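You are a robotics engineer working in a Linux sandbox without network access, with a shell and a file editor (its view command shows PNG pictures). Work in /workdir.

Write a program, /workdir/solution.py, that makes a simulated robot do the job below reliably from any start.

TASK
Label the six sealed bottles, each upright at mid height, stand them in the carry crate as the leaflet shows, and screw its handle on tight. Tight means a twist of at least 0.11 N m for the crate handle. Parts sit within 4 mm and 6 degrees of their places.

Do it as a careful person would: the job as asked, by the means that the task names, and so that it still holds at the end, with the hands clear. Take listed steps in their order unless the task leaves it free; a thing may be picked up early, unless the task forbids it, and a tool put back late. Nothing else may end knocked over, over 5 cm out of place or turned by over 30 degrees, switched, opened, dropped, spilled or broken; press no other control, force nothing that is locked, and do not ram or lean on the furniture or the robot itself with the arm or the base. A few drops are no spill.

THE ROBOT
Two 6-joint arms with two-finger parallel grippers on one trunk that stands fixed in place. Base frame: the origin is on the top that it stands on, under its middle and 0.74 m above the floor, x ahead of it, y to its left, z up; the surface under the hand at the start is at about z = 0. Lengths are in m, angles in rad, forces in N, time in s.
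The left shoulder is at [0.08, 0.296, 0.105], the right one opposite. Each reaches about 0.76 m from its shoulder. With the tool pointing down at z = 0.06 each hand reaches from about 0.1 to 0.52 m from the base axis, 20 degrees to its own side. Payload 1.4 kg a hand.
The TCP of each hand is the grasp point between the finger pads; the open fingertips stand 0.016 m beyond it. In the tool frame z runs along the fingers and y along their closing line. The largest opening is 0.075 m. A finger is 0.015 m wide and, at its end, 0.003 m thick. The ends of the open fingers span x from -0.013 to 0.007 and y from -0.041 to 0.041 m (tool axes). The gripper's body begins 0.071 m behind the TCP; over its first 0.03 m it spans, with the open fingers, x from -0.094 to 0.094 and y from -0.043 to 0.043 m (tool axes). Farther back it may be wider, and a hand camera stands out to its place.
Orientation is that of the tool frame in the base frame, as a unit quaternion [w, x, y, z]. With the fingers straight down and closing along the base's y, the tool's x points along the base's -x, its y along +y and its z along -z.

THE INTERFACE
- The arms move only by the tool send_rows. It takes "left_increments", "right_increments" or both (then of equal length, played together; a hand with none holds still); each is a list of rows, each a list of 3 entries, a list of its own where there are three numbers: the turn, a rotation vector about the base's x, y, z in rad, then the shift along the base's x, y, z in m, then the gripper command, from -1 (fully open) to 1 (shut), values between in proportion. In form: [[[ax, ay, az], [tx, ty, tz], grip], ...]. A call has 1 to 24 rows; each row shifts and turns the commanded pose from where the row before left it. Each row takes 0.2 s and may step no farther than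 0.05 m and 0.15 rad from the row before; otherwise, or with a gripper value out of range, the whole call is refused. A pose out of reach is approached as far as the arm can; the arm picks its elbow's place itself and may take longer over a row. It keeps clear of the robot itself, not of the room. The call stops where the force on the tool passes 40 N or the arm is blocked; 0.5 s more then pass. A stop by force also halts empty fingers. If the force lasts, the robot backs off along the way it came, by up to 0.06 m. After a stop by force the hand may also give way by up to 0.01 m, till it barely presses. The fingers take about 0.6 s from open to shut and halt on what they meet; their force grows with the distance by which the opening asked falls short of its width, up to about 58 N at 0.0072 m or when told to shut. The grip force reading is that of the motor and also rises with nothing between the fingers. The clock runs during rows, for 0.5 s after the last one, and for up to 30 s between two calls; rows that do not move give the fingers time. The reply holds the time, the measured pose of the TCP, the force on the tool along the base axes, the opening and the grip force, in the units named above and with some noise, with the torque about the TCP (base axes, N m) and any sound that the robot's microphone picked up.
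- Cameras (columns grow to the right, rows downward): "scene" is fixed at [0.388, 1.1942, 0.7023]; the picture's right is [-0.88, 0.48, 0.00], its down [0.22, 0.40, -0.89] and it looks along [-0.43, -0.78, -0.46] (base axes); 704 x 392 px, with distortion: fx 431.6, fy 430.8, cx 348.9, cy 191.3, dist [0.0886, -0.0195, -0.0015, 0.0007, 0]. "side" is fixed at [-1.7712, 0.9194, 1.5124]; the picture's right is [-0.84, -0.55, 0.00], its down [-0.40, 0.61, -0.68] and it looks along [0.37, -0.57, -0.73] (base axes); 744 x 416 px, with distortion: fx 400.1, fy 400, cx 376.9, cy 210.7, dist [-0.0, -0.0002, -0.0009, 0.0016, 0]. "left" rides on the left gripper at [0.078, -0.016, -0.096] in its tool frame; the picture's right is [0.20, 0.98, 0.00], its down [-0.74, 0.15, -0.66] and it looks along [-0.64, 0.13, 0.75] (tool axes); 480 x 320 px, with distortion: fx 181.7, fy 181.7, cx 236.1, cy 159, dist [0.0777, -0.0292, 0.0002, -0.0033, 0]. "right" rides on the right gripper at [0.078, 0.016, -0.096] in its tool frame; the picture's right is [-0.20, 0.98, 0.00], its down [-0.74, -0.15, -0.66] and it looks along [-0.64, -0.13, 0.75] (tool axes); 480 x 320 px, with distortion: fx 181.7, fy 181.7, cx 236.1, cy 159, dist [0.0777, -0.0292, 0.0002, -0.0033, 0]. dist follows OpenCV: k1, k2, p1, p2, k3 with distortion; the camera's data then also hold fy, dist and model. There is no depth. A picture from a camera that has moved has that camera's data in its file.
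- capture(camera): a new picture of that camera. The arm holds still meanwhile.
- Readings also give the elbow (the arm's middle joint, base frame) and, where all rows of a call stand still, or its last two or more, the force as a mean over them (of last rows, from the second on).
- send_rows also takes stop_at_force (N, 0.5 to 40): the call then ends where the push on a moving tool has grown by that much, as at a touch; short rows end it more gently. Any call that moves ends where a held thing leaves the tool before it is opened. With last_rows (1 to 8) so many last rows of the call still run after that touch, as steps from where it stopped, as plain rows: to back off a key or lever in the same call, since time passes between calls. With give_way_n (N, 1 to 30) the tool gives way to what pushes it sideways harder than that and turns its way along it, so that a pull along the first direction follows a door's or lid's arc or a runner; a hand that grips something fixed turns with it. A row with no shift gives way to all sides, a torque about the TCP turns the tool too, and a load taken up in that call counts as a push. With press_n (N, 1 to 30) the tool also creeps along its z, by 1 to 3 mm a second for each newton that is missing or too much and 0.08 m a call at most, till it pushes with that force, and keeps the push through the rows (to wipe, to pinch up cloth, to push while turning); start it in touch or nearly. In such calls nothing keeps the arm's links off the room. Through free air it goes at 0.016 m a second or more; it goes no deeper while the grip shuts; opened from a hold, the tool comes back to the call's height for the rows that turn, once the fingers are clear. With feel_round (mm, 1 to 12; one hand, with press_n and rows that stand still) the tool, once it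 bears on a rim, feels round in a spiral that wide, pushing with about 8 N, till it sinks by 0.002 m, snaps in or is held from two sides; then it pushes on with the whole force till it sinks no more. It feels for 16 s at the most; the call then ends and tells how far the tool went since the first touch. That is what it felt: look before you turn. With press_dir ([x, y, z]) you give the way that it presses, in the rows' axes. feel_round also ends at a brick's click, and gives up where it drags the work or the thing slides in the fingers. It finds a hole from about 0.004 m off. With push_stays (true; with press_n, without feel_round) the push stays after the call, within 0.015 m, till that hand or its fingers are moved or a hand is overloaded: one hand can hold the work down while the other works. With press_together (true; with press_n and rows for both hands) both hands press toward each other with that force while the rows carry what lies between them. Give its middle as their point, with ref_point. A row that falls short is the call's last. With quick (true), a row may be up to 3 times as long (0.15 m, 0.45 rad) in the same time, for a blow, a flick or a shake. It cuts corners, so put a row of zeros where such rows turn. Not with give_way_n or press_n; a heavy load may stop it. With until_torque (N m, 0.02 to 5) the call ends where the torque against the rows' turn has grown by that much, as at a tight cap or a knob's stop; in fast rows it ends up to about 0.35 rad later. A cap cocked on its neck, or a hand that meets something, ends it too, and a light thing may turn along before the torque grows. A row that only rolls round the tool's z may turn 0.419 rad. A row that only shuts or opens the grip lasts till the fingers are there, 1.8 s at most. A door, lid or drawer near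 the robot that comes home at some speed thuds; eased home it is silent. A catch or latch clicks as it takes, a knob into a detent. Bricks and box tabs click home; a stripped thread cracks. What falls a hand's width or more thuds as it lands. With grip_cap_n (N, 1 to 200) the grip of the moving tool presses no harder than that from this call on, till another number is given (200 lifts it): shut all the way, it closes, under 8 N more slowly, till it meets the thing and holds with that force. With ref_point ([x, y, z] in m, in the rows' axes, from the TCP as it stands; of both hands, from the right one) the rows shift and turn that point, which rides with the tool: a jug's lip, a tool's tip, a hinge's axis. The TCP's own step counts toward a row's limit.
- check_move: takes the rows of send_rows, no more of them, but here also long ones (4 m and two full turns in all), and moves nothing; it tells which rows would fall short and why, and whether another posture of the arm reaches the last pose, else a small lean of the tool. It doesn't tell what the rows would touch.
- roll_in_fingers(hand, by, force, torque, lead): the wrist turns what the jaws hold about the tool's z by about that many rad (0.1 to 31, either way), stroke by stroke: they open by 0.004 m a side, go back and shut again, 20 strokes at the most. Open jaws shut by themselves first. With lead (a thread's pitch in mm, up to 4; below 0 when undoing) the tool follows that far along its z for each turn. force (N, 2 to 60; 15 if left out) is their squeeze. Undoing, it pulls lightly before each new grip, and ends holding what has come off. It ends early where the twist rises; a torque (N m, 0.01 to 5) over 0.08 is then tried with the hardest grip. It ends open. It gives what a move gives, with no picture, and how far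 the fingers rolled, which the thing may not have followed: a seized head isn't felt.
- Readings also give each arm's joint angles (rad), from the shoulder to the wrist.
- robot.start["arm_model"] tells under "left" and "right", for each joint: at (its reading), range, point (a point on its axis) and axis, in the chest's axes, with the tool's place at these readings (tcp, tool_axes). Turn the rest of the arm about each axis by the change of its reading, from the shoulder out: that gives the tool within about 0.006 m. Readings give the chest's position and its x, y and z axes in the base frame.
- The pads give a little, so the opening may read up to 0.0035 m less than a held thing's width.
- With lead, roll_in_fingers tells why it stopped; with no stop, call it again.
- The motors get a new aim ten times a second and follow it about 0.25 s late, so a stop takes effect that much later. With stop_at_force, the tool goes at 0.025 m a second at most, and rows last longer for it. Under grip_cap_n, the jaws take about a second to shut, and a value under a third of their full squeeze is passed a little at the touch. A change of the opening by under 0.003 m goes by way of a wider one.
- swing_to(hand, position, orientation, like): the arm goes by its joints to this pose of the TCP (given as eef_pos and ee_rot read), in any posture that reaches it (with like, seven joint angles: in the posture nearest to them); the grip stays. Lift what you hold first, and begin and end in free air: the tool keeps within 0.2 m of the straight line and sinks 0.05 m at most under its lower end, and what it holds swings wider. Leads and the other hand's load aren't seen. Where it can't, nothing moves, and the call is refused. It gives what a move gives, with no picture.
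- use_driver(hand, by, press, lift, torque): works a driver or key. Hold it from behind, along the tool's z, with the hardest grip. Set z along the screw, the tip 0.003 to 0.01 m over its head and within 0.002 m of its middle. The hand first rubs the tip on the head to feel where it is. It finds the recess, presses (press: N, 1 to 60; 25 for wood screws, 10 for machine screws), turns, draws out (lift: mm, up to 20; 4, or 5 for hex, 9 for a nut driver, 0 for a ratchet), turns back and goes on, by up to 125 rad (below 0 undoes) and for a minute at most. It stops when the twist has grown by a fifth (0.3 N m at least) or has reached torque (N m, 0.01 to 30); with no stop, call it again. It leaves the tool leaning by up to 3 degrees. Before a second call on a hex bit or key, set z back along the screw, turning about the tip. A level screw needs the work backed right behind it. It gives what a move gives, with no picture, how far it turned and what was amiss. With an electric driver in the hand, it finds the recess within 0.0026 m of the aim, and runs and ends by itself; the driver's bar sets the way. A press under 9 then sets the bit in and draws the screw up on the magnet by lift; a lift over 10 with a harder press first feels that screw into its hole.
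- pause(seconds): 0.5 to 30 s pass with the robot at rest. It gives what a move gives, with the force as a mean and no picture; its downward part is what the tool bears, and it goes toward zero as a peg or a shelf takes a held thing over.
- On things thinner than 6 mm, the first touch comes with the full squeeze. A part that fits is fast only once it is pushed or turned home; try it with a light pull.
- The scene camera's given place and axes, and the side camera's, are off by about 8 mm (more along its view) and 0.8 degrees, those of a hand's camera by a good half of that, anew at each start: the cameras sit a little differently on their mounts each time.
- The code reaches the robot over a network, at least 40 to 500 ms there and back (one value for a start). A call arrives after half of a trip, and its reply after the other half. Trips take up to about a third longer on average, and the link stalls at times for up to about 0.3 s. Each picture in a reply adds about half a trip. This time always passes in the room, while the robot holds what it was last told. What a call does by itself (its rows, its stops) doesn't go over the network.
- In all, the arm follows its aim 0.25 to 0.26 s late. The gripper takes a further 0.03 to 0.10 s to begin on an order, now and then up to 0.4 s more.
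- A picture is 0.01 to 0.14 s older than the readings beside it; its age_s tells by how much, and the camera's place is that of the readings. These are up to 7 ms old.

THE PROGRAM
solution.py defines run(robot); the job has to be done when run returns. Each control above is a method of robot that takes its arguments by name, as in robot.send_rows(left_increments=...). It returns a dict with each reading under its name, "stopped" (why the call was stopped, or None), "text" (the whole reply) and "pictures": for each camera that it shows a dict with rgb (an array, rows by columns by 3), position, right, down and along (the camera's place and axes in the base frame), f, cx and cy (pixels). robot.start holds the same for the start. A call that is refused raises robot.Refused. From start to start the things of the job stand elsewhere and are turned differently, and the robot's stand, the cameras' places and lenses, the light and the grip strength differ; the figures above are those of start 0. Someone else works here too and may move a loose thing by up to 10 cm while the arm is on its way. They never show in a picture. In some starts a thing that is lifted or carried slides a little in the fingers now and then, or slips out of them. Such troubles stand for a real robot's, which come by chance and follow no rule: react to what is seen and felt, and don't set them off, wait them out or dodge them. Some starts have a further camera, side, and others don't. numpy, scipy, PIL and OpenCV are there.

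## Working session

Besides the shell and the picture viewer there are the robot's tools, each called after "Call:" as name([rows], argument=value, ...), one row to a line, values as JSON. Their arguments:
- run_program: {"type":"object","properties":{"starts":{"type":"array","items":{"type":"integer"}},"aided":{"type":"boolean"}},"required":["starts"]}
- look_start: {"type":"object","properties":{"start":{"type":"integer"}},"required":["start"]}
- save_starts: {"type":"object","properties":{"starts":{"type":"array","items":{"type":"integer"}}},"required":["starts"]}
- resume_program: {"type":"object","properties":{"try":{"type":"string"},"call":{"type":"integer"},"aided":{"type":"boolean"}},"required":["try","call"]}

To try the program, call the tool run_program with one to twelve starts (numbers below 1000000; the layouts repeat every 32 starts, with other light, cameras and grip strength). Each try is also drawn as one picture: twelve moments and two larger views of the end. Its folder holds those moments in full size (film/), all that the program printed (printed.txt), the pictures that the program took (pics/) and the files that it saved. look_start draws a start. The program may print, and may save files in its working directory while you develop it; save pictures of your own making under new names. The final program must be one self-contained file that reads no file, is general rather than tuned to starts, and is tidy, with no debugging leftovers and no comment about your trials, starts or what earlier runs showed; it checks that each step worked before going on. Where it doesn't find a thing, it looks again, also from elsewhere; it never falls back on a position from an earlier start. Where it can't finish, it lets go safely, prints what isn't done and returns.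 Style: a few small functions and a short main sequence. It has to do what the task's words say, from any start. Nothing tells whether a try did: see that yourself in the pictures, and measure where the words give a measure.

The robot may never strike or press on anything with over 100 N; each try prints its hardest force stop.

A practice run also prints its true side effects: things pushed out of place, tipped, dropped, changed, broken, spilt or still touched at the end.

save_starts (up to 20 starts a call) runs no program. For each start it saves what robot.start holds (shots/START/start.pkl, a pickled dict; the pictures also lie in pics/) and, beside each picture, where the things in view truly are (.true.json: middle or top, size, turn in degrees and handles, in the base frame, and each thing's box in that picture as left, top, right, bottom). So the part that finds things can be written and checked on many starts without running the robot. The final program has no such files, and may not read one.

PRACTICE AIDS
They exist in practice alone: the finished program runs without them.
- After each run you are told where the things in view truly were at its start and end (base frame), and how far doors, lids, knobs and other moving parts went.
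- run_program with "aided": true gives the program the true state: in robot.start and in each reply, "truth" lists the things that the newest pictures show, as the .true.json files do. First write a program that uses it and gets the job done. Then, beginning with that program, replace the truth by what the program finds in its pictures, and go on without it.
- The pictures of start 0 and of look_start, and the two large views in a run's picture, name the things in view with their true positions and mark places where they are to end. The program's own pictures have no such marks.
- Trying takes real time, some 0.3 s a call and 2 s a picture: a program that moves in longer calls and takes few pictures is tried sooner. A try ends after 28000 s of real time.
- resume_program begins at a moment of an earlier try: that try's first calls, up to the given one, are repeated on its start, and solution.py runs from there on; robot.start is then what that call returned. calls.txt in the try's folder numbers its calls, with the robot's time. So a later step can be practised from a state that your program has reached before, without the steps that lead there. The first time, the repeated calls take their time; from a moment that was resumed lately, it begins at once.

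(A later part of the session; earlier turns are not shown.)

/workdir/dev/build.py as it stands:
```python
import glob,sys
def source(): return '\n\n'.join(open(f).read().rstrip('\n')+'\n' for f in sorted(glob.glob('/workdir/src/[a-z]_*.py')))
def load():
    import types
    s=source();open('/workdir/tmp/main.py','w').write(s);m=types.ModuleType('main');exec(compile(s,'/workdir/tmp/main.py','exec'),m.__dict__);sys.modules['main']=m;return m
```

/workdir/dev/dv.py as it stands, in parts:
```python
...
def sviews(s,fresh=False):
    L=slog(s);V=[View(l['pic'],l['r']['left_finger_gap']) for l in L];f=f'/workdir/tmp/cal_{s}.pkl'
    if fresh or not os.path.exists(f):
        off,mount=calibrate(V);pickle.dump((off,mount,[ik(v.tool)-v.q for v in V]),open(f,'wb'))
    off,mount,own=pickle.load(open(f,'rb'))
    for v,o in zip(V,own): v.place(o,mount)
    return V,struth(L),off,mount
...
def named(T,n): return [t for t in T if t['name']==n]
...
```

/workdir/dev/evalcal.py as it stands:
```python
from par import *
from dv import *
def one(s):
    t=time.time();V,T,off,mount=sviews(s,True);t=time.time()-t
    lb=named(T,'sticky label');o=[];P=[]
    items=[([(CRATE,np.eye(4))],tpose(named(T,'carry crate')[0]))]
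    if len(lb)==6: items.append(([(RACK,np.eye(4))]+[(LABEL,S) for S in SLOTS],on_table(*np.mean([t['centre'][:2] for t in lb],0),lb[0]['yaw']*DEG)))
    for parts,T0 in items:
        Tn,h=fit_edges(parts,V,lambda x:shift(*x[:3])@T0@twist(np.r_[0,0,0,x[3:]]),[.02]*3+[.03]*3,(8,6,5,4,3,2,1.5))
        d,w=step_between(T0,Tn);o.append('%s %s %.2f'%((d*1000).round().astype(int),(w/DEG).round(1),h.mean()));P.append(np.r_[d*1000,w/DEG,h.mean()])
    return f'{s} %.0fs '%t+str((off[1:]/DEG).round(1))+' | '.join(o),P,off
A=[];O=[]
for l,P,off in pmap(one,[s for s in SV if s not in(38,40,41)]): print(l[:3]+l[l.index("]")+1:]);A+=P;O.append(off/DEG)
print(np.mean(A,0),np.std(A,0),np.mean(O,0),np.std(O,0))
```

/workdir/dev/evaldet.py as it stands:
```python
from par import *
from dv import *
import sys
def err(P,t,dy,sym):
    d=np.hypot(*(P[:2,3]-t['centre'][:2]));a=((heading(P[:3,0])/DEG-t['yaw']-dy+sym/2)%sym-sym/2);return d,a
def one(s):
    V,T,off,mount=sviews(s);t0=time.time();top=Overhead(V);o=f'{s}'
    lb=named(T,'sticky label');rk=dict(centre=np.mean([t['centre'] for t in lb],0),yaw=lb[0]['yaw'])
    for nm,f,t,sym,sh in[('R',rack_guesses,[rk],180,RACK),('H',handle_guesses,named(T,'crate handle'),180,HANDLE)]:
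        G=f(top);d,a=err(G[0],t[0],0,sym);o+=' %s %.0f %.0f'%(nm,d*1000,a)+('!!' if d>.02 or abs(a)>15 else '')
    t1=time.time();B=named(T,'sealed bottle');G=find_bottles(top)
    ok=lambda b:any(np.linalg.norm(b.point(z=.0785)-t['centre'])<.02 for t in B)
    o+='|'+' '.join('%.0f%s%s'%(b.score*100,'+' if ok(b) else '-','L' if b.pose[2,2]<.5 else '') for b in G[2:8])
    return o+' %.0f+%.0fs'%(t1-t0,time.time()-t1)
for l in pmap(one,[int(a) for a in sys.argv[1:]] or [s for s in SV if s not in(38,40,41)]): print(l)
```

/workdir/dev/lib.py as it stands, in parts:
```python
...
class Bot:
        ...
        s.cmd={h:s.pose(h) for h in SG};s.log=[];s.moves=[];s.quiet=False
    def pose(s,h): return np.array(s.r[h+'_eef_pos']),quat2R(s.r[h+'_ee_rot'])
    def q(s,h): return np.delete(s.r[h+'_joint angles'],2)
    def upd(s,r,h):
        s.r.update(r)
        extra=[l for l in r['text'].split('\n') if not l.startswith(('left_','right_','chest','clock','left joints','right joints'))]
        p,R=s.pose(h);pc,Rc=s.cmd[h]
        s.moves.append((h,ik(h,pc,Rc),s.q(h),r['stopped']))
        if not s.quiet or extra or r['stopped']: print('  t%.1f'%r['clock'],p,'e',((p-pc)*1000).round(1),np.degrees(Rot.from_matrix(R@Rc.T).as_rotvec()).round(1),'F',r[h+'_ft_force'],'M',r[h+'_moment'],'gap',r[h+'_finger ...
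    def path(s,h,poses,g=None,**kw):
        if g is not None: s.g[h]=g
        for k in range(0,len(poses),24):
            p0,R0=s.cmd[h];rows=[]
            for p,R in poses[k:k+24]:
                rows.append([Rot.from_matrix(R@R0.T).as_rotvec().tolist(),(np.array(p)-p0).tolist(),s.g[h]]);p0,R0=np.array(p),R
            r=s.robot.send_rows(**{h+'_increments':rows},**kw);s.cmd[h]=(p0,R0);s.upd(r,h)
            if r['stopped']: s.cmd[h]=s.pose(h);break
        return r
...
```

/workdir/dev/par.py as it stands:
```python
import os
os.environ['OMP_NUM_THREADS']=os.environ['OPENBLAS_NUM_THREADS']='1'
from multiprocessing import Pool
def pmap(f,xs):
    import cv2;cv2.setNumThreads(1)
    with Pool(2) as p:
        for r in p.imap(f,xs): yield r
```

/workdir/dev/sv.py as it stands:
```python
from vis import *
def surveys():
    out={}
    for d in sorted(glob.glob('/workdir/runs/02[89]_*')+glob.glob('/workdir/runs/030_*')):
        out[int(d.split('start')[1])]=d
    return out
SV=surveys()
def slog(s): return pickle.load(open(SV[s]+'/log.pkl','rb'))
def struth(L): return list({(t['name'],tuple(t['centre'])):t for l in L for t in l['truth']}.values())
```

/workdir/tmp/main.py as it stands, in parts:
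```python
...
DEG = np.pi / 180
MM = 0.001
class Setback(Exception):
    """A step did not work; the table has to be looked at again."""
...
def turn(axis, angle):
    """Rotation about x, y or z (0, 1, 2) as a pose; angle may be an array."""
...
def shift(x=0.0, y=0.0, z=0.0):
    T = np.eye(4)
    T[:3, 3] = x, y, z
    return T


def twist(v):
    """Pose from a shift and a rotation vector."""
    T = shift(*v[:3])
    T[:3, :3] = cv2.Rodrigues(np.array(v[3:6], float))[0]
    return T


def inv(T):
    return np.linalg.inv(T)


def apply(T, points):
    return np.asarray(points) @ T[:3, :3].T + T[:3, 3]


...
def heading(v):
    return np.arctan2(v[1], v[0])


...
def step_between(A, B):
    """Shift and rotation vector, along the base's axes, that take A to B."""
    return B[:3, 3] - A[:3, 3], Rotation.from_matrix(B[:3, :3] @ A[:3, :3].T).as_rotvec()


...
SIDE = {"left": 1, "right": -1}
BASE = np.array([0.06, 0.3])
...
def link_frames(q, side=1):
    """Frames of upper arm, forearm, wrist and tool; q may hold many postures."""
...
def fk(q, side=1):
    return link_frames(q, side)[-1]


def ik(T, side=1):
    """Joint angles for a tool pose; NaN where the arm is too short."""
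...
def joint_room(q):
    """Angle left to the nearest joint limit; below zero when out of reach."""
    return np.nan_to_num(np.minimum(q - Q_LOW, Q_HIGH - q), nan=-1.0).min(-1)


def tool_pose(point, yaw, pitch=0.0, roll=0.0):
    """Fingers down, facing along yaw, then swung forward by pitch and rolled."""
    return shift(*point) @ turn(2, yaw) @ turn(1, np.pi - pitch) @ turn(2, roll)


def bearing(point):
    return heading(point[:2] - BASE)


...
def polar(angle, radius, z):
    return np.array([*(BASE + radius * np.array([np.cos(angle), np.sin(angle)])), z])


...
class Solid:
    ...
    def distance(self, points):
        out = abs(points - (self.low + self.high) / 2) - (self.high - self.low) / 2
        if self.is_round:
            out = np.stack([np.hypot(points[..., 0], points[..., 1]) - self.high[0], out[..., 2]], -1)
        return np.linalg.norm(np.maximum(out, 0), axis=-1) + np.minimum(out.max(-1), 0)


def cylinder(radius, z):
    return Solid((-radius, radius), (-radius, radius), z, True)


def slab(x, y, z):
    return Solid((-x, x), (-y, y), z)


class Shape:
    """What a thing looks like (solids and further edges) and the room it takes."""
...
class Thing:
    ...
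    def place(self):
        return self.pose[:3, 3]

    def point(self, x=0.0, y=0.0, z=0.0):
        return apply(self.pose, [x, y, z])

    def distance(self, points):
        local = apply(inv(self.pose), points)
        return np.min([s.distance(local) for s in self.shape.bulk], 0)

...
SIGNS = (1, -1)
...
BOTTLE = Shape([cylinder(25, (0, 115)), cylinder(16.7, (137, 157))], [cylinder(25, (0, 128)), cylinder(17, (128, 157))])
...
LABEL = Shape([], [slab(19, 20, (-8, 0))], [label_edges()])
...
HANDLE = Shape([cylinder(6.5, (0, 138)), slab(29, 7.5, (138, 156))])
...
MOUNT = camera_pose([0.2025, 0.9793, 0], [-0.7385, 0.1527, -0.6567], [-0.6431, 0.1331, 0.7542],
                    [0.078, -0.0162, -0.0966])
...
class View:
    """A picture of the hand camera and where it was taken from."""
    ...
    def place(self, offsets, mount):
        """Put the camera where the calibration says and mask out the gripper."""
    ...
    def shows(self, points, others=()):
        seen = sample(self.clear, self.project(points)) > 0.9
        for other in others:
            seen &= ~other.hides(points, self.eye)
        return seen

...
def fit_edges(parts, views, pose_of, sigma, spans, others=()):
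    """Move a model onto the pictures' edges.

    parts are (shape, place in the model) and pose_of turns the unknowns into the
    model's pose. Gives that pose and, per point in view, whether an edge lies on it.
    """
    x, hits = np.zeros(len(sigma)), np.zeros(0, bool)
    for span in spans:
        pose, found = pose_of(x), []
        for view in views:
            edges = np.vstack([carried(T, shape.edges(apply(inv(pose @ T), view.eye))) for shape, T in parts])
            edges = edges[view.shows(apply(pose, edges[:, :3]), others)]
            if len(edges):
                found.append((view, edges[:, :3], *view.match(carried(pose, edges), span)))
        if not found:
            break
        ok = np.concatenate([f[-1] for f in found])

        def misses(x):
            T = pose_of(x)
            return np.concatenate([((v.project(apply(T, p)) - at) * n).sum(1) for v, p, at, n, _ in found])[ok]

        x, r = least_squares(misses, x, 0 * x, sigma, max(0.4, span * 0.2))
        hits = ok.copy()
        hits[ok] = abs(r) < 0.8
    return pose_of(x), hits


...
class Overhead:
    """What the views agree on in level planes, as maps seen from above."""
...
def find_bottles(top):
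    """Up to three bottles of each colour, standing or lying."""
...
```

```bash
cd /workdir/dev; cat > t3.py <<'E'
from par import *
from dv import *
import sys
def one(s):
    V,T,off,mount=sviews(s);top=Overhead(V);B=named(T,'sealed bottle');G=find_bottles(top);o=''
    for k,b in enumerate(G[:7]):
        c=b.point(z=.0785);d=min(np.linalg.norm(c-t['centre']) for t in B);nv=sum(v.shows(c[None])[0] for v in V)
        if (d>.02 or b.score<.25) and k<6: o+=f'{s} #{k} {b.colour} {b.score:.2f} {c*1000} L={b.pose[2,2]<.5} d={d*1000:.0f} views {nv}\n'
    return o
for l in pmap(one,[int(a) for a in sys.argv[1:]]): print(l,end='')
E
python t3.py 32 34 39 42 43 45 46 52 54 63 72 76
```

```text
32 #3 green 0.48 [-72. 116.  28.] L=True d=101 views 1
34 #5 green 0.59 [216.  760.   78.5] L=False d=20 views 5
39 #5 green 0.30 [ 444. -208.   28.] L=True d=660 views 5
42 #5 green 0.61 [512. 724.  28.] L=True d=59 views 3
43 #2 green 0.69 [420.  612.   78.5] L=False d=22 views 4
45 #4 amber 0.42 [216.  380.   78.5] L=False d=22 views 3
46 #2 green 0.67 [500. 724.  28.] L=True d=63 views 3
52 #5 green 0.43 [ 444. -116.   28.] L=True d=604 views 6
54 #2 green 0.74 [468.  648.   78.5] L=False d=25 views 3
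63 #4 amber 0.42 [516. 596.  28.] L=True d=186 views 6
63 #5 amber 0.08 [100.  428.   78.5] L=False d=17 views 2
72 #4 green 0.37 [ 472. -304.   28.] L=True d=711 views 4
72 #5 green 0.31 [ 256. -136.   28.] L=True d=514 views 4
76 #4 green 0.40 [ 420. -304.   28.] L=True d=656 views 5
```

```bash
cd /workdir/runs; ls 020_start0 022_start0; for r in 019 020 021 022; do echo "== $r"; tail -n +1 ${r}_start0/*.py 2>/dev/null | cut -c1-260 | head -50; done
```

```text
020_start0:
calls.txt
film
film.png
log.pkl
moves.pkl
pics
printed.txt
solution.py

022_start0:
calls.txt
film
film.png
log.pkl
moves.pkl
pics
printed.txt
solution.py
== 019
import sys; sys.path.insert(0,'/workdir/dev')
from lib import *
L='left'
def tr(b,at,h='right'):
    b.cap(h);o=[t for t in b.truth if t['name']=='sealed bottle' and np.linalg.norm(np.array(t['centre'][:2])-at)<.075 or 'cradle' in t['name']]
    print('   TRUTH',[(t['name'][-6:],t['centre'],t['yaw'],t['tilt'],t['foot_top_z']) for t in o])
def run(robot):
    b=Bot(robot);b.g[L]=1;b.quiet=True
    b.go('right',[.36,-.05,.2],ori(115,30,20))
    b.grip(L,1,1,grip_cap_n=200)
    b.go(L,b.cmd[L][0]+[0,0,.06],b.cmd[L][1],step=.015)
    C=np.array([.203,.045+.066,.036])+[-.002,-.003,0]
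    def arc(a,pitch,up=0): a=np.radians(a);return C+.149*np.array([0,-np.sin(a),np.cos(a)])+[0,0,up],ori(-90,pitch)
    b.go(L,*arc(0,30,.025),step=.02);tr(b,C[:2])
    b.go(L,*arc(20,10,.015),step=.02);b.fine(L,*arc(20,10,.012),n=2);b.quiet=False;tr(b,C[:2]);b.cap(L)
    b.go(L,*arc(20,10,-.004),step=.004);tr(b,C[:2])
    b.grip(L,1,1,grip_cap_n=12);tr(b,C[:2])
    for a,p,u in[(35,10,-.006),(50,10,-.006),(65,10,-.006),(80,10,-.006),(90,10,-.004)]:
        b.go(L,*arc(a,p,u),step=.008);tr(b,C[:2]-[0,.04])
    b.cap(L);b.grip(L,-.15,2);tr(b,C[:2]-[0,.04]);b.go(L,b.cmd[L][0]+[0,0,.05],b.cmd[L][1]);tr(b,C[:2]-[0,.04]);b.cap(L)
    b.save()
== 020
import sys; sys.path.insert(0,'/workdir/dev')
from lib import *
L='left'
def tr(b,h=L):
    b.cap(h);o=[t for t in b.truth if (t['name']=='sealed bottle' and t['tilt']>20) or 'cradle' in t['name'] or t['name']=='sticky label' and t['centre'][0]>.195 and t['centre'][1]>-.1]
    print('   TRUTH',[(t['name'][-6:],t['centre'],t['yaw'],t['tilt'],t['foot_top_z']) for t in o])
def run(robot):
    b=Bot(robot);b.g[L]=-.3;b.quiet=True;off=np.array([-.003,-.003,-.001])
    b.go('right',[.38,-.22,.25],ori(100,40,0))
    P=np.array([.245,-.081,.051])+off;R=ori(-83,5)
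    b.go(L,P+[0,0,.03],R);b.fine(L,P+[0,0,.012],R);b.go(L,b.cmd[L][0]-[0,0,.012],b.cmd[L][1]);b.fine(L,P,R,n=3);b.quiet=False;tr(b)
    b.grip(L,1,1,grip_cap_n=5);tr(b)
    b.go(L,b.cmd[L][0]+[0,0,.055],b.cmd[L][1],step=.01);tr(b)
    P=np.array([.203,.0365,.043+.017+.013])+off;R=ori(-90,5)
    b.go(L,P+[0,0,.02],R);b.quiet=True;b.fine(L,P+[0,0,.012],R);b.quiet=False;tr(b)
    for k in range(6):
        b.go(L,b.cmd[L][0]-[0,0,.004],b.cmd[L][1]);tr(b)
    b.save()
== 021
import sys; sys.path.insert(0,'/workdir/dev')
from lib import *
L='left'
def tr(b,h=L):
    b.cap(h);o=[t for t in b.truth if (t['name']=='sealed bottle' and abs(t['centre'][1]-.03)<.07 and t['centre'][0]>.1) or t['name']=='sticky label' and t['centre'][1]>-.07]
    print('   TRUTH',[(t['name'][-6:],t['centre'],t['yaw'],t['tilt'],t['foot_top_z']) for t in o])
def run(robot):
    b=Bot(robot);b.g[L]=1
    b.grip(L,-.2,2);tr(b)
    b.go(L,b.cmd[L][0]+[0,0,.04],b.cmd[L][1]);tr(b)
    b.grip(L,.6,1,grip_cap_n=200)
    P=np.array([.2,.034,.095]);R=ori(-90,5);b.quiet=True;b.fine(L,P,R);b.quiet=False
    for k in range(7):
        b.go(L,b.cmd[L][0]-[0,0,.004],b.cmd[L][1]);tr(b)
    b.go(L,b.cmd[L][0]+[0,0,.05],b.cmd[L][1]);tr(b)
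    b.save()
== 022
import sys; sys.path.insert(0,'/workdir/dev')
from lib import *
L='left'
def tr(b,h='right'):
    b.cap(h);o=[t for t in b.truth if (t['name']=='sealed bottle' and abs(t['centre'][1]-.05)<.09 and t['centre'][0]>.1) or t['name']=='sticky label' and t['centre'][1]>-.07 or 'cradle' in t['name']]
    print('   TRUTH',[(t['name'][-6:],t['centre'],t['yaw'],t['tilt'],t['foot_top_z']) for t in o])
def run(robot):
    b=Bot(robot);b.quiet=True
    b.go('right',[.36,-.05,.2],ori(115,30,20))
    b.grip(L,-.3,1)
    off=np.array([-.003,-.003,0])
    B=np.array([.203,.1065,.043])+off
    def arc(a,pitch,up=0,dy=0): a=np.radians(a);return B+.149*np.array([0,-np.sin(a),np.cos(a)])+[0,dy,up],ori(-90,pitch)
    b.go(L,*arc(90,10,.07));b.go(L,*arc(90,10,.02));b.fine(L,*arc(90,10,.0),n=3);b.quiet=False;tr(b);b.cap(L)
    b.grip(L,1,1,grip_cap_n=10);tr(b)
    for a,p,u in[(75,10,.005),(60,10,.005),(45,10,.005),(30,10,.005),(20,10,.003),(10,10,0),(0,10,0)]:
        b.go(L,*arc(a,p,u),step=.01);tr(b)
    b.cap(L);b.go(L,b.cmd[L][0]+[0,0,.03],b.cmd[L][1]);tr(b);b.cap(L)
    b.save()
```

```bash
cd /workdir
cut -c1-230 runs/020_start0/printed.txt | tail -22; echo; cut -c1-230 runs/022_start0/printed.txt | tail -22
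```

```text
MARGIN -0.4758360110416411
  t47.5 [ 0.3635 -0.0903  0.1771] e [-16.5 129.7 -72.9] [-14.3   6.   -5. ] F [5.1, 2.2, 2.9] M [-0.04, -0.04, -0.02] gap 0.0749 0.1  ['right hand out of reach, approached as far as the arm can: row 1 (row 1: joint 4 at its end (1
   TRUTH [('bottle', [0.203, 0.028, 0.043], 0.0, 90, [0.014, 0.071]), (' label', [0.245, -0.081, 0.042], -173.0, 0, [0.038, 0.046]), ('cradle', [0.203, 0.045, 0.018], -90.0, 0, [0.0, 0.036])]
  t59.6 [ 0.2408 -0.0836  0.0474] e [1.3 0.4 2.1] [ 0.2 -0.7 -0. ] F [-0.4, 1.9, -0.4] M [-0.03, 0.0, 0.02] gap 0.0368 7.4  
   TRUTH [('bottle', [0.203, 0.028, 0.043], 0.0, 90, [0.014, 0.071]), (' label', [0.246, -0.081, 0.043], -173.0, 0, [0.039, 0.047]), ('cradle', [0.203, 0.045, 0.018], -90.0, 0, [0.0, 0.036])]
  t61.9 [ 0.2422 -0.0856  0.1115] e [ 2.7 -1.6 11.2] [-1.5 -1.5 -0.1] F [-1.8, 3.2, -1.8] M [-0.06, 0.01, 0.02] gap 0.0368 7.6  
   TRUTH [('bottle', [0.203, 0.028, 0.043], 0.0, 90, [0.014, 0.071]), (' label', [0.247, -0.084, 0.108], -173.0, 2, [0.103, 0.112]), ('cradle', [0.203, 0.045, 0.018], -90.0, 0, [0.0, 0.036])]
  t63.8 [0.2008 0.0315 0.0982] e [ 0.8 -2.   6.2] [ 0.1 -0.4  0.1] F [0.8, -3.4, 2.0] M [0.06, 0.0, 0.01] gap 0.0368 7.3  
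   TRUTH [('bottle', [0.203, 0.028, 0.043], 0.0, 90, [0.014, 0.071]), (' label', [0.205, 0.037, 0.081], 179.0, 0, [0.077, 0.085]), ('cradle', [0.203, 0.045, 0.018], -90.0, 0, [0.0, 0.036])]
  t69.7 [0.2    0.0325 0.0822] e [ 3.8 -0.3  8.3] [-0.2 -1.1 -0.4] F [1.8, -1.2, 0.9] M [0.06, -0.01, -0.05] gap 0.0368 7.4  
   TRUTH [('bottle', [0.203, 0.028, 0.043], 0.0, 90, [0.014, 0.071]), (' label', [0.206, 0.036, 0.08], 179.0, 1, [0.075, 0.084]), ('cradle', [0.203, 0.045, 0.018], -90.0, 0, [0.0, 0.036])]
  t71.0 [0.2003 0.0329 0.0818] e [ 4.1  0.1 11.9] [-0.4 -1.1 -0.1] F [0.7, -1.6, 2.3] M [0.12, 0.0, 0.0] gap 0.0368 7.5  
   TRUTH [('bottle', [0.203, 0.028, 0.043], 0.0, 90, [0.014, 0.071]), (' label', [0.206, 0.036, 0.079], 180.0, 1, [0.075, 0.083]), ('cradle', [0.203, 0.045, 0.018], -90.0, 0, [0.0, 0.036])]
  t72.2 [0.1988 0.0333 0.0802] e [ 2.6  0.5 14.3] [-0.3 -0.7 -0.1] F [0.9, -1.7, 3.3] M [0.08, 0.07, 0.0] gap 0.0368 7.6  
   TRUTH [('bottle', [0.203, 0.028, 0.043], 0.0, 90, [0.014, 0.072]), (' label', [0.204, 0.037, 0.078], 180.0, 1, [0.074, 0.082]), ('cradle', [0.203, 0.045, 0.018], -90.0, 0, [0.0, 0.036])]
  t73.5 [0.1977 0.034  0.0783] e [ 1.5  1.2 16.4] [-0.4 -0.4 -0. ] F [1.2, -2.4, 7.2] M [0.12, 0.05, 0.01] gap 0.0368 7.2  
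   TRUTH [('bottle', [0.203, 0.028, 0.043], 0.0, 90, [0.013, 0.072]), (' label', [0.203, 0.037, 0.076], 180.0, 1, [0.072, 0.08]), ('cradle', [0.203, 0.045, 0.018], -90.0, 0, [0.0, 0.036])]
  t74.7 [0.1979 0.034  0.078 ] e [ 1.7  1.2 20.1] [-0.4 -0.4 -0. ] F [0.3, -2.7, 11.9] M [0.16, 0.16, 0.02] gap 0.0369 8.5  
   TRUTH [('bottle', [0.203, 0.028, 0.043], 0.0, 90, [0.013, 0.072]), (' label', [0.203, 0.037, 0.076], 180.0, 1, [0.072, 0.08]), ('cradle', [0.203, 0.045, 0.018], -90.0, 0, [0.0, 0.036])]
  t76.0 [0.1976 0.0341 0.0778] e [ 1.4  1.3 23.9] [-0.9 -0.7  0. ] F [0.4, -2.7, 11.3] M [0.14, 0.12, -0.02] gap 0.0369 8.3  
   TRUTH [('bottle', [0.203, 0.028, 0.043], 0.0, 90, [0.013, 0.072]), (' label', [0.203, 0.037, 0.076], 180.0, 1, [0.072, 0.08]), ('cradle', [0.203, 0.045, 0.018], -90.0, 0, [0.0, 0.036])]

MARGIN -0.18162525533238627
  t93.5 [ 0.3614 -0.0898  0.1779] e [  1.4 -39.8 -22.1] [-1.6 -2.2 -3.1] F [0.4, -0.1, 0.3] M [0.0, -0.03, 0.0] gap 0.0749 0.1  ['right hand out of reach, approached as far as the arm can: row 1 (row 1: joint 4 at its end (1 is at
   TRUTH [('bottle', [0.203, 0.028, 0.043], 0.0, 90, [0.013, 0.072]), (' label', [0.203, 0.037, 0.064], 180.0, 2, [0.059, 0.069]), ('cradle', [0.203, 0.045, 0.018], -90.0, 0, [0.0, 0.036])]
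  t102.7 [ 0.1984 -0.0452  0.0423] e [2.6 0.1 6.3] [ 0.3 -0.6  0. ] F [0.5, 1.1, 0.9] M [0.06, -0.02, -0.02] gap 0.032 8.7  
   TRUTH [('bottle', [0.204, 0.028, 0.043], 1.0, 90, [0.013, 0.072]), (' label', [0.203, 0.037, 0.064], -180.0, 3, [0.059, 0.069]), ('cradle', [0.204, 0.045, 0.018], -90.0, 0, [0.0, 0.036])]
  t105.0 [ 0.1992 -0.0395  0.075 ] e [ -0.8   0.9 -11.6] [1.7 1.  0.1] F [-0.7, -2.9, -3.4] M [-0.06, -0.06, 0.13] gap 0.0316 7.9  
   TRUTH [('bottle', [0.203, 0.031, 0.059], -62.0, 77, [0.014, 0.103]), (' label', [0.204, 0.045, 0.077], 179.0, 13, [0.068, 0.086]), ('cradle', [0.204, 0.045, 0.018], -90.0, 0, [0.0, 0.036])]
  t106.9 [ 0.199  -0.0268  0.1108] e [ -1.   -1.3 -11.7] [1.6 0.9 0.1] F [-0.6, -1.5, -2.6] M [-0.07, -0.02, 0.01] gap 0.0315 7.4  
   TRUTH [('bottle', [0.203, 0.036, 0.077], -78.0, 59, [0.013, 0.141]), (' label', [0.205, 0.056, 0.091], 178.0, 31, [0.076, 0.105]), ('cradle', [0.204, 0.045, 0.018], -90.0, 0, [0.0, 0.036])]
  t108.8 [ 0.2004 -0.0045  0.1429] e [  0.4  -2.6 -10.5] [1.5 0.7 0.1] F [-0.5, 0.9, -4.3] M [-0.08, 0.02, 0.01] gap 0.0316 7.5  
   TRUTH [('bottle', [0.204, 0.037, 0.087], -82.0, 29, [0.005, 0.169]), (' label', [0.205, 0.06, 0.089], 178.0, 61, [0.069, 0.109]), ('cradle', [0.204, 0.045, 0.018], -90.0, 0, [0.0, 0.036])]
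  t111.2 [0.2027 0.0229 0.1712] e [ 2.7 -6.1 -5.8] [0.7 0.3 0.4] F [0.5, -2.7, -1.2] M [-0.1, -0.05, 0.0] gap 0.0315 10.6  
   TRUTH [('bottle', [0.207, 0.048, 0.108], -85.0, 11, [0.026, 0.191]), (' label', [0.208, 0.071, 0.103], 176.0, 79, [0.083, 0.123]), ('cradle', [0.204, 0.045, 0.018], -90.0, 0, [0.0, 0.036])]
  t113.0 [0.204  0.0455 0.1811] e [ 4.  -7.  -4.9] [ 0.5 -0.   0.4] F [2.0, -3.4, 0.8] M [-0.06, -0.04, 0.04] gap 0.0315 10.6  
   TRUTH [('bottle', [0.208, 0.07, 0.118], -84.0, 11, [0.036, 0.201]), (' label', [0.21, 0.092, 0.113], 176.0, 79, [0.093, 0.134]), ('cradle', [0.204, 0.045, 0.018], -90.0, 0, [0.0, 0.036])]
  t114.7 [0.2057 0.0701 0.1861] e [ 5.7 -7.5 -3.6] [ 0.4 -0.1  0.4] F [0.8, -3.4, -1.2] M [-0.1, -0.06, -0.01] gap 0.0315 11.0  
   TRUTH [('bottle', [0.21, 0.094, 0.124], -84.0, 11, [0.041, 0.206]), (' label', [0.211, 0.117, 0.118], 176.0, 79, [0.098, 0.139]), ('cradle', [0.204, 0.045, 0.018], -90.0, 0, [0.0, 0.036])]
  t116.4 [0.2063 0.0971 0.1885] e [ 6.3 -6.4 -3.5] [ 0.3 -0.2  0.4] F [0.2, -2.3, -0.7] M [-0.07, -0.06, 0.01] gap 0.0315 10.5  
   TRUTH [('bottle', [0.21, 0.122, 0.126], -84.0, 11, [0.044, 0.209]), (' label', [0.212, 0.144, 0.121], 176.0, 79, [0.101, 0.142]), ('cradle', [0.204, 0.045, 0.018], -90.0, 0, [0.0, 0.036])]
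MARGIN -0.04700288205458447
  t118.0 [0.2034 0.1013 0.2048] e [  3.4  -2.2 -17.2] [ 0.5 -0.1  0.3] F [-2.8, 3.2, -5.6] M [-0.11, -0.04, -0.01] gap 0.0315 10.6  ['left hand out of reach, approached as far as the arm can: row 1 (row 1: joint 4 at its end (1 is
   TRUTH [('bottle', [0.208, 0.125, 0.143], -84.0, 11, [0.061, 0.226]), (' label', [0.209, 0.148, 0.138], 176.0, 79, [0.117, 0.158]), ('cradle', [0.204, 0.045, 0.018], -90.0, 0, [0.0, 0.036])]
```

```bash
cd /workdir/src; cat > e_motion.py <<'E'
# ---------------------------------------------------------------- planning

ARM_BALLS = [np.array([[0, 0, z, 42] for z in (60, 120, 180, 250)]) * MM,
             np.array([[0, 0, 0, 45]] + [[-60, 0, z, 34] for z in (20, 70, 120, 170, 220)]) * MM,
             np.array([[0, 0, 0, 40], [-55, 0, 74, 40], [0, 0, 74, 37]]) * MM]
PALM_BALLS = np.array([[-44, 0, -100, 33], [-44, 0, -135, 33], [86, -17, -104, 18]]
                      + [[x, y, -78, 17] for x in (-80, -55, -30, -5) for y in (-32, 0, 32)]
                      + [[x, -12, -115, 11] for x in (0, 20, 40, 60)]) * MM
FINGER_BALLS = np.array([[4, 2, 14, 2], [-6, 2, 12, 2], [3, 3, 4, 3], [-11, 3, 2, 3], [2, 4, -9, 4], [-19, 4, -9, 4],
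                         [0, 7, -24, 7], [-30, 6, -24, 6], [-2, 10, -40, 10], [-25, 10, -40, 10], [-48, 8, -42, 8],
                         [-4, 13, -56, 13], [-35, 13, -58, 13], [-75, 12, -60, 12]]) * MM
LOAD_BALLS = {BOTTLE: np.array([[0, 0, z, 27] for z in (20, 45, 70, 100)]) * MM,
              HANDLE: np.array([[0, 0, z, 8] for z in range(6, 140, 16)] + [[22, 0, 147, 10], [-22, 0, 147, 10]]) * MM,
              LABEL: np.array([[0, -16, -4, 6], [0, 16, -4, 6]]) * MM}
TRUNK = Thing(Shape([cylinder(55, (0, 900))]), np.eye(4))
PEDESTAL = Thing(Shape([cylinder(55, (0, 150)), slab(38, 102, (0, 6))]), shift(*BASE))
SKYLINE = 0.18
SPARE = 0.05


def hand_balls(gap, load=None):
    """Balls (x, y, z, radius in tool axes) that cover the hand and what it holds."""
    balls = [PALM_BALLS] + [(FINGER_BALLS + [0, gap / 2, 0, 0]) * [1, s, 1, 1] for s in SIGNS]
    if load is not None:
        balls.append(np.c_[apply(load.pose, LOAD_BALLS[load.shape][:, :3]), LOAD_BALLS[load.shape][:, 3]])
    return np.vstack(balls)


def clearances(postures, balls, things):
    """Per posture, the room round arm and hand, and the hand's height over the table."""
    sets = ARM_BALLS + [balls]
    centres = [s[:, :3] @ np.swapaxes(T[:, :3, :3], 1, 2) + T[:, None, :3, 3]
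               for s, T in zip(sets, link_frames(postures))]
    points, radii = np.concatenate(centres, 1), np.vstack(sets)[:, 3]
    hand, low, high = centres[-1], points.min((0, 1)) - 0.16, points.max((0, 1)) + 0.16
    room = [(t.distance(points) - radii).min(1) for t in [TRUNK] + things
            if t is TRUNK or ((low < t.place) & (t.place < high))[:2].all()]
    room.append((PEDESTAL.distance(hand) - balls[:, 3]).min(1))
    room.append((np.linalg.norm(hand[:, :, None] - centres[0][:, None], axis=3) - balls[:, 3:] - 0.036).min((1, 2)))
    height = (hand[..., 2] - balls[:, 3]).min(1)
    return np.minimum(np.min(room, 0), height), height


def between(a, b, step=0.04):
    return np.linspace(a, b, int(abs(b - a).max() / step) + 2)


def straight(A, B, step=0.01):
    """Poses along a straight move from A to B, without A."""
    move, swing = step_between(A, B)
    n = int(max(np.linalg.norm(move) / step, np.linalg.norm(swing) / (10 * step))) + 1
    return [shift(*(A[:3, 3] + t * move)) @ twist(np.r_[0, 0, 0, t * swing]) @ shift(*-A[:3, 3]) @ A
            for t in np.arange(1, n + 1) / n]


def leant(T, angle, about=None):
    """A pose swung about a point, so that whatever hangs down moves away from the arm's base."""
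    about = T[:3, 3] if about is None else about
    frame = shift(*about) @ turn(2, bearing(about))
    return frame @ turn(1, -angle) @ inv(frame) @ T


def route(start, goal, balls, things, load=None):
    """Joint waypoints from start to goal that keep clear, and high over the table where they can."""
    rng = np.random.default_rng(0)
    ends = np.array([start, goal])
    end_room = clearances(ends, balls, things)[0]

    def survey(a, b):
        postures = between(a, b)
        room, height = clearances(postures, balls, things)
        away = abs(postures[:, None] - ends).max(2)
        wanted = np.minimum(0.022, (end_room - 0.002 + 0.04 * away).min(1))
        upright = load is None or load.shape is not BOTTLE or (fk(postures) @ load.pose)[:, 2, 2].min() > 0.75
        return upright and (room >= wanted).all(), height.min() > SKYLINE

    def way_up(q):
        top = ik(tool_pose(polar(0, 0.28, 0.34), 0, 42 * DEG)) + [min(q[0], 70 * DEG), 0, 0, 0, 0, 0]
        if survey(q, top)[0]:
            return [q, top]
        reached = [[q]]
        for attempt in range(400):
            path = reached[rng.integers(len(reached))] if attempt > 60 else [q]
            T = leant(fk(path[-1]), rng.uniform(-0.1, 0.35))
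            via = ik(shift(*rng.normal(0, 0.04, 2), rng.uniform(0, 0.08)) @ T)
            if joint_room(via) > 2 * SPARE and survey(path[-1], via)[0]:
                if survey(via, top)[0]:
                    return path + [via, top]
                reached.append(path + [via])
        raise Setback("no free way")

    free, high = survey(start, goal)
    if free and (high or np.linalg.norm(step_between(*fk(ends))[0]) < 0.12):
        return [goal]
    path, short = way_up(start) + way_up(goal)[::-1], [0]
    while short[-1] < len(path) - 1:
        short.append(next(k for k in range(len(path) - 1, 0, -1)
                          if k == short[-1] + 1 or all(survey(path[short[-1]], path[k]))))
    return [path[k] for k in short[1:]]


# --------------------------------------------------------------------- arm

OPEN = 0.075
SHIVER = np.array([12, 28, -30, 22, 18, 16]) * 0.001


class Arm:
    """One arm, moved in true coordinates once offsets holds the errors of its joint readings."""

    def __init__(self, robot, hand):
        self.robot, self.hand, self.side = robot, hand, SIDE[hand]
        self.offsets, self.mount, self.load = np.zeros(6), MOUNT, None
        self.read(robot.start)
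        self.aim, self.jaws = self.q, 1 - 2 * min(self.gap, OPEN) / OPEN

    def read(self, reply):
        w, x, y, z = reply[self.hand + "_ee_rot"]
        T = shift(*reply[self.hand + "_eef_pos"]) @ twist(np.r_[0, 0, 0, Rotation.from_quat([x, y, z, w]).as_rotvec()])
        self.q, self.gap = ik(T, self.side), reply[self.hand + "_finger_gap"]
        self.force, self.moment = (np.array(reply[self.hand + k]) for k in ("_ft_force", "_moment"))

    @property
    def pose(self):
        return fk(self.q + self.offsets, self.side)

    @property
    def target(self):
        return fk(self.aim + self.offsets, self.side)

    def joints(self, T):
        return ik(T, self.side) - self.offsets

    def reaches(self, *poses):
        return all(joint_room(self.joints(T)) > SPARE for T in poses)

    def play(self, postures, **options):
        """Send one row per posture. Gives the reason if the robot stopped short."""
        postures = np.array(postures)
        if joint_room(postures).min() < min(0.005, joint_room(self.aim)):
            raise Setback("out of reach")
        for k in range(0, len(postures), 24):
            part = np.vstack([self.aim, postures[k:k + 24]])
            poses = fk(part, self.side)
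            rows = [[swing.tolist(), move.tolist(), self.jaws] for move, swing in map(step_between, poses, poses[1:])]
            reply = self.robot.send_rows(**{self.hand + "_increments": rows}, **options)
            self.read(reply)
            self.aim = part[-1]
            if reply["stopped"] or "out of reach" in reply["text"]:
                self.aim = self.q
                return reply["stopped"] or "out of reach"
        return None

    def spaced(self, waypoints, step=0.04):
        """Postures along joint waypoints, close enough together for one row each."""
        postures, a = [], self.aim
        for b in waypoints:
            poses = fk(np.linspace(a, b, 9), self.side)
            size = max(max(np.linalg.norm(move) / step, np.linalg.norm(swing) / min(0.135, 8 * step))
                       for move, swing in map(step_between, poses, poses[1:]))
            postures += list(np.linspace(a, b, int(8 * size) + 2)[1:])
            a = b
        return postures

    def follow(self, waypoints, step=0.04):
        stopped = self.play(self.spaced(waypoints, step))
        if stopped:
            raise Setback(stopped)

    def glide(self, *poses, step=0.02):
        """Move in straight lines through poses."""
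        legs = zip((self.target,) + poses, poses)
        self.follow([self.joints(T) for A, B in legs for T in straight(A, B, step)], 1.3 * step)

    def travel(self, T, things):
        path = route(self.aim + self.offsets, ik(T), hand_balls(self.gap, self.load), things, self.load)
        self.follow([q - self.offsets for q in path])

    def settle(self, T, within=0.0012, tries=3):
        """Come to rest exactly at a nearby pose; a dying shiver undoes the joints' friction."""
        q = self.joints(T)
        for _ in range(tries):
            lead = [self.joints(P) for P in straight(self.target, T, 0.015)]
            stopped = self.play(lead + [q + SHIVER * (1 - k / 10) * (-1) ** k for k in range(11)])
            if stopped:
                raise Setback(stopped)
            miss = np.linalg.norm(step_between(self.pose, T)[0])
            if miss > 0.025:
                raise Setback("something is in the way")
            self.aim = self.q
            if miss < within and abs(self.q - q).max() < 0.01:
                break

    def open(self, gap):
        self.jaws, self.load = 1 - 2 * gap / OPEN, None
        self.play([self.aim] * 2)

    def squeeze(self, force):
        self.jaws = 1.0
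        self.play([self.aim], grip_cap_n=force)

    def look(self):
        view = View(self.robot.capture(camera=self.hand)["pictures"][self.hand], self.gap)
        view.place(self.offsets, self.mount)
        return view

    def rise(self, height):
        """Lift the hand straight up, leaning it outward as the arm's joints demand."""
        T = self.target
        frame = shift(*T[:3, 3]) @ turn(2, heading(T[:2, 3] - BASE * [1, self.side]))
        self.follow([self.joints(shift(z=t * (height - T[2, 3])) @ frame @ turn(1, -t * 32 * DEG) @ inv(frame) @ T)
                     for t in np.arange(1, 7) / 6])
E
cat > f_survey.py <<'E'
# ------------------------------------------------------------------ survey

OUTLOOKS = ([(a, 0.21, 0.235, 20, 90) for a in (-70, -35, 0, 35, 70)] + [(95, 0.21, 0.235, 20, 55)]
            + [(a, 0.25, 0.25, 23, r) for a, r in ((65, 0), (35, 10), (5, -10), (-30, 0), (-60, 10))]
            + [(a, 0.22, 0.235, 20, -85) for a in (-65, -30, 5, 40)] + [(20, 0.36, 0.25, 32, -50)])


def look_round(arm, skew=0.0):
    """Pictures of the whole table from above the bottles."""
    views = []
    arm.open(OPEN)
    for angle, radius, z, pitch, roll in OUTLOOKS:
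        angle = (angle + skew) * DEG
        arm.follow([arm.joints(tool_pose(polar(angle, radius, z), angle, pitch * DEG, roll * DEG))])
        views.append(arm.look())
    return views


def park_right_arm(robot):
    arm = Arm(robot, "right")
    arm.rise(0.24)
    arm.follow([arm.joints(shift(0, -2 * BASE[1]) @ tool_pose(polar(-30 * DEG, 0.22, 0.32), -30 * DEG, 42 * DEG))])
E
cd ../dev; cat > rec.py <<'E'
"""dev wrapper: records every call so that a run can be replayed offline"""
import pickle,time
class Rec:
    def __init__(s,robot): s.robot=robot;s.start=robot.start;s.Refused=robot.Refused;s.log=[('start',{},dict(robot.start))];s.truth=robot.start.get('truth');s.last=robot.start
    def __getattr__(s,name):
        def call(**kw):
            r=getattr(s.robot,name)(**kw);s.log.append((name,kw,r))
            if r.get('truth') is not None and name=='capture': s.truth=r['truth']
            if name!='capture': s.last=r
            return r
        return call
    def save(s): pickle.dump(s.log,open('rec.pkl','wb'))
E
cat > ../solution.py <<'E'
import sys; sys.path.insert(0,'/workdir/dev')
import build,rec;build.load()
from main import *
def run(robot):
    robot=rec.Rec(robot)
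    try:
        park_right_arm(robot);arm=Arm(robot,'left');arm.rise(.24);look_round(arm)
    finally: robot.save()
E
python - <<'E'
from dv import *
for a,r,z,p,ro in OUTLOOKS: print(joint_room(ik(tool_pose(polar(a*DEG,r,z),a*DEG,p*DEG,ro*DEG))).round(2),end=' ')
Q=np.array([ik(tool_pose(polar(a*DEG,r,z),a*DEG,p*DEG,ro*DEG)) for a,r,z,p,ro in OUTLOOKS])
print([tuple(float(c.min().round(3)) for c in clearances(between(a,b),hand_balls(.075),[])) for a,b in zip(Q,Q[1:])])
print(ik(tool_pose(polar(0,.28,.34),0,42*DEG)),joint_room(ik(tool_pose(polar(0,.28,.34),0,42*DEG))),joint_room(ik(shift(0,-.6)@tool_pose(polar(-30*DEG,.22,.32),-30*DEG,42*DEG),-1)))
E
sed -i "s#open('/workdir/tmp/main.py','w').write(s);##; s#s=source();#s=source();\n    if __import__('os').getcwd().endswith('dev'): open('/workdir/tmp/main.py','w').write(s)\n    #" build.py; cat build.py
```

```text
0.07 0.07 0.07 0.07 0.07 0.07 0.1 0.1 0.1 0.1 0.1 0.08 0.08 0.08 0.08 0.35 [(0.02, 0.206), (0.13, 0.206), (0.132, 0.206), (0.128, 0.206), (0.113, 0.206), (0.083, 0.208), (0.088, 0.231), (0.088, 0.231), (0.09, 0.231), (0.08, 0.231), (0.035, 0.206), (0.035, 0.206), (0.137, 0.206), (0.137, 0.206), (0.137, 0.206)]
[-0.   -0.16  1.16  1.41  1.57 -0.  ] 0.12993735608334456 0.14098045452357288
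import glob,sys
def source(): return '\n\n'.join(open(f).read().rstrip('\n')+'\n' for f in sorted(glob.glob('/workdir/src/[a-z]_*.py')))
def load():
    import types
    s=source();
    if __import__('os').getcwd().endswith('dev'): open('/workdir/tmp/main.py','w').write(s)
    m=types.ModuleType('main');exec(compile(s,'/workdir/tmp/main.py','exec'),m.__dict__);sys.modules['main']=m;return m
```

```bash
cd /workdir; ls; ls src dev runs | head -120; wc -l src/*.py; cat solution.py
```

```text
dev
pics
runs
shots
solution.py
src
start0
tmp
dev:
__pycache__
ba.py
build.py
cols.py
common.py
dv.py
errfit.py
evalcal.py
evaldet.py
fit009.py
geom.py
kin.py
kin0.py
lib.py
outline_fit.py
outline_fit2.py
par.py
plan.py
rec.py
survey028.py
sv.py
t1.py
t2.py
t3.py
truecal.py
view.py
vis.py

runs:
002_start1
004_start0
005_start0
006_start0
007_start0
008_start0
009_start0
009_start11
009_start25
010_start0
011_start0
012_start0
013_start0
014_start0
015_start0
016_start0
017_start0
018_start0
019_start0
020_start0
021_start0
022_start0
023_start0
024_start0
025_start0
025_start11
026_start0
027_start0
028_start32
028_start34
028_start35
028_start36
028_start37
028_start38
028_start39
028_start40
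028_start41
028_start42
028_start43
029_start45
029_start46
029_start47
029_start48
029_start49
029_start50
029_start51
029_start52
029_start53
029_start54
029_start55
030_start56
030_start57
030_start58
030_start59
030_start60
030_start61
030_start62
030_start63
030_start70
030_start72
030_start76

src:
a_base.py
b_shapes.py
c_vision.py
d_search.py
e_motion.py
f_survey.py
  144 src/a_base.py
  123 src/b_shapes.py
  224 src/c_vision.py
  170 src/d_search.py
  212 src/e_motion.py
   22 src/f_survey.py
  895 total
import sys; sys.path.insert(0,'/workdir/dev')
import build,rec;build.load()
from main import *
def run(robot):
    robot=rec.Rec(robot)
    try:
        park_right_arm(robot);arm=Arm(robot,'left');arm.rise(.24);look_round(arm)
    finally: robot.save()
```

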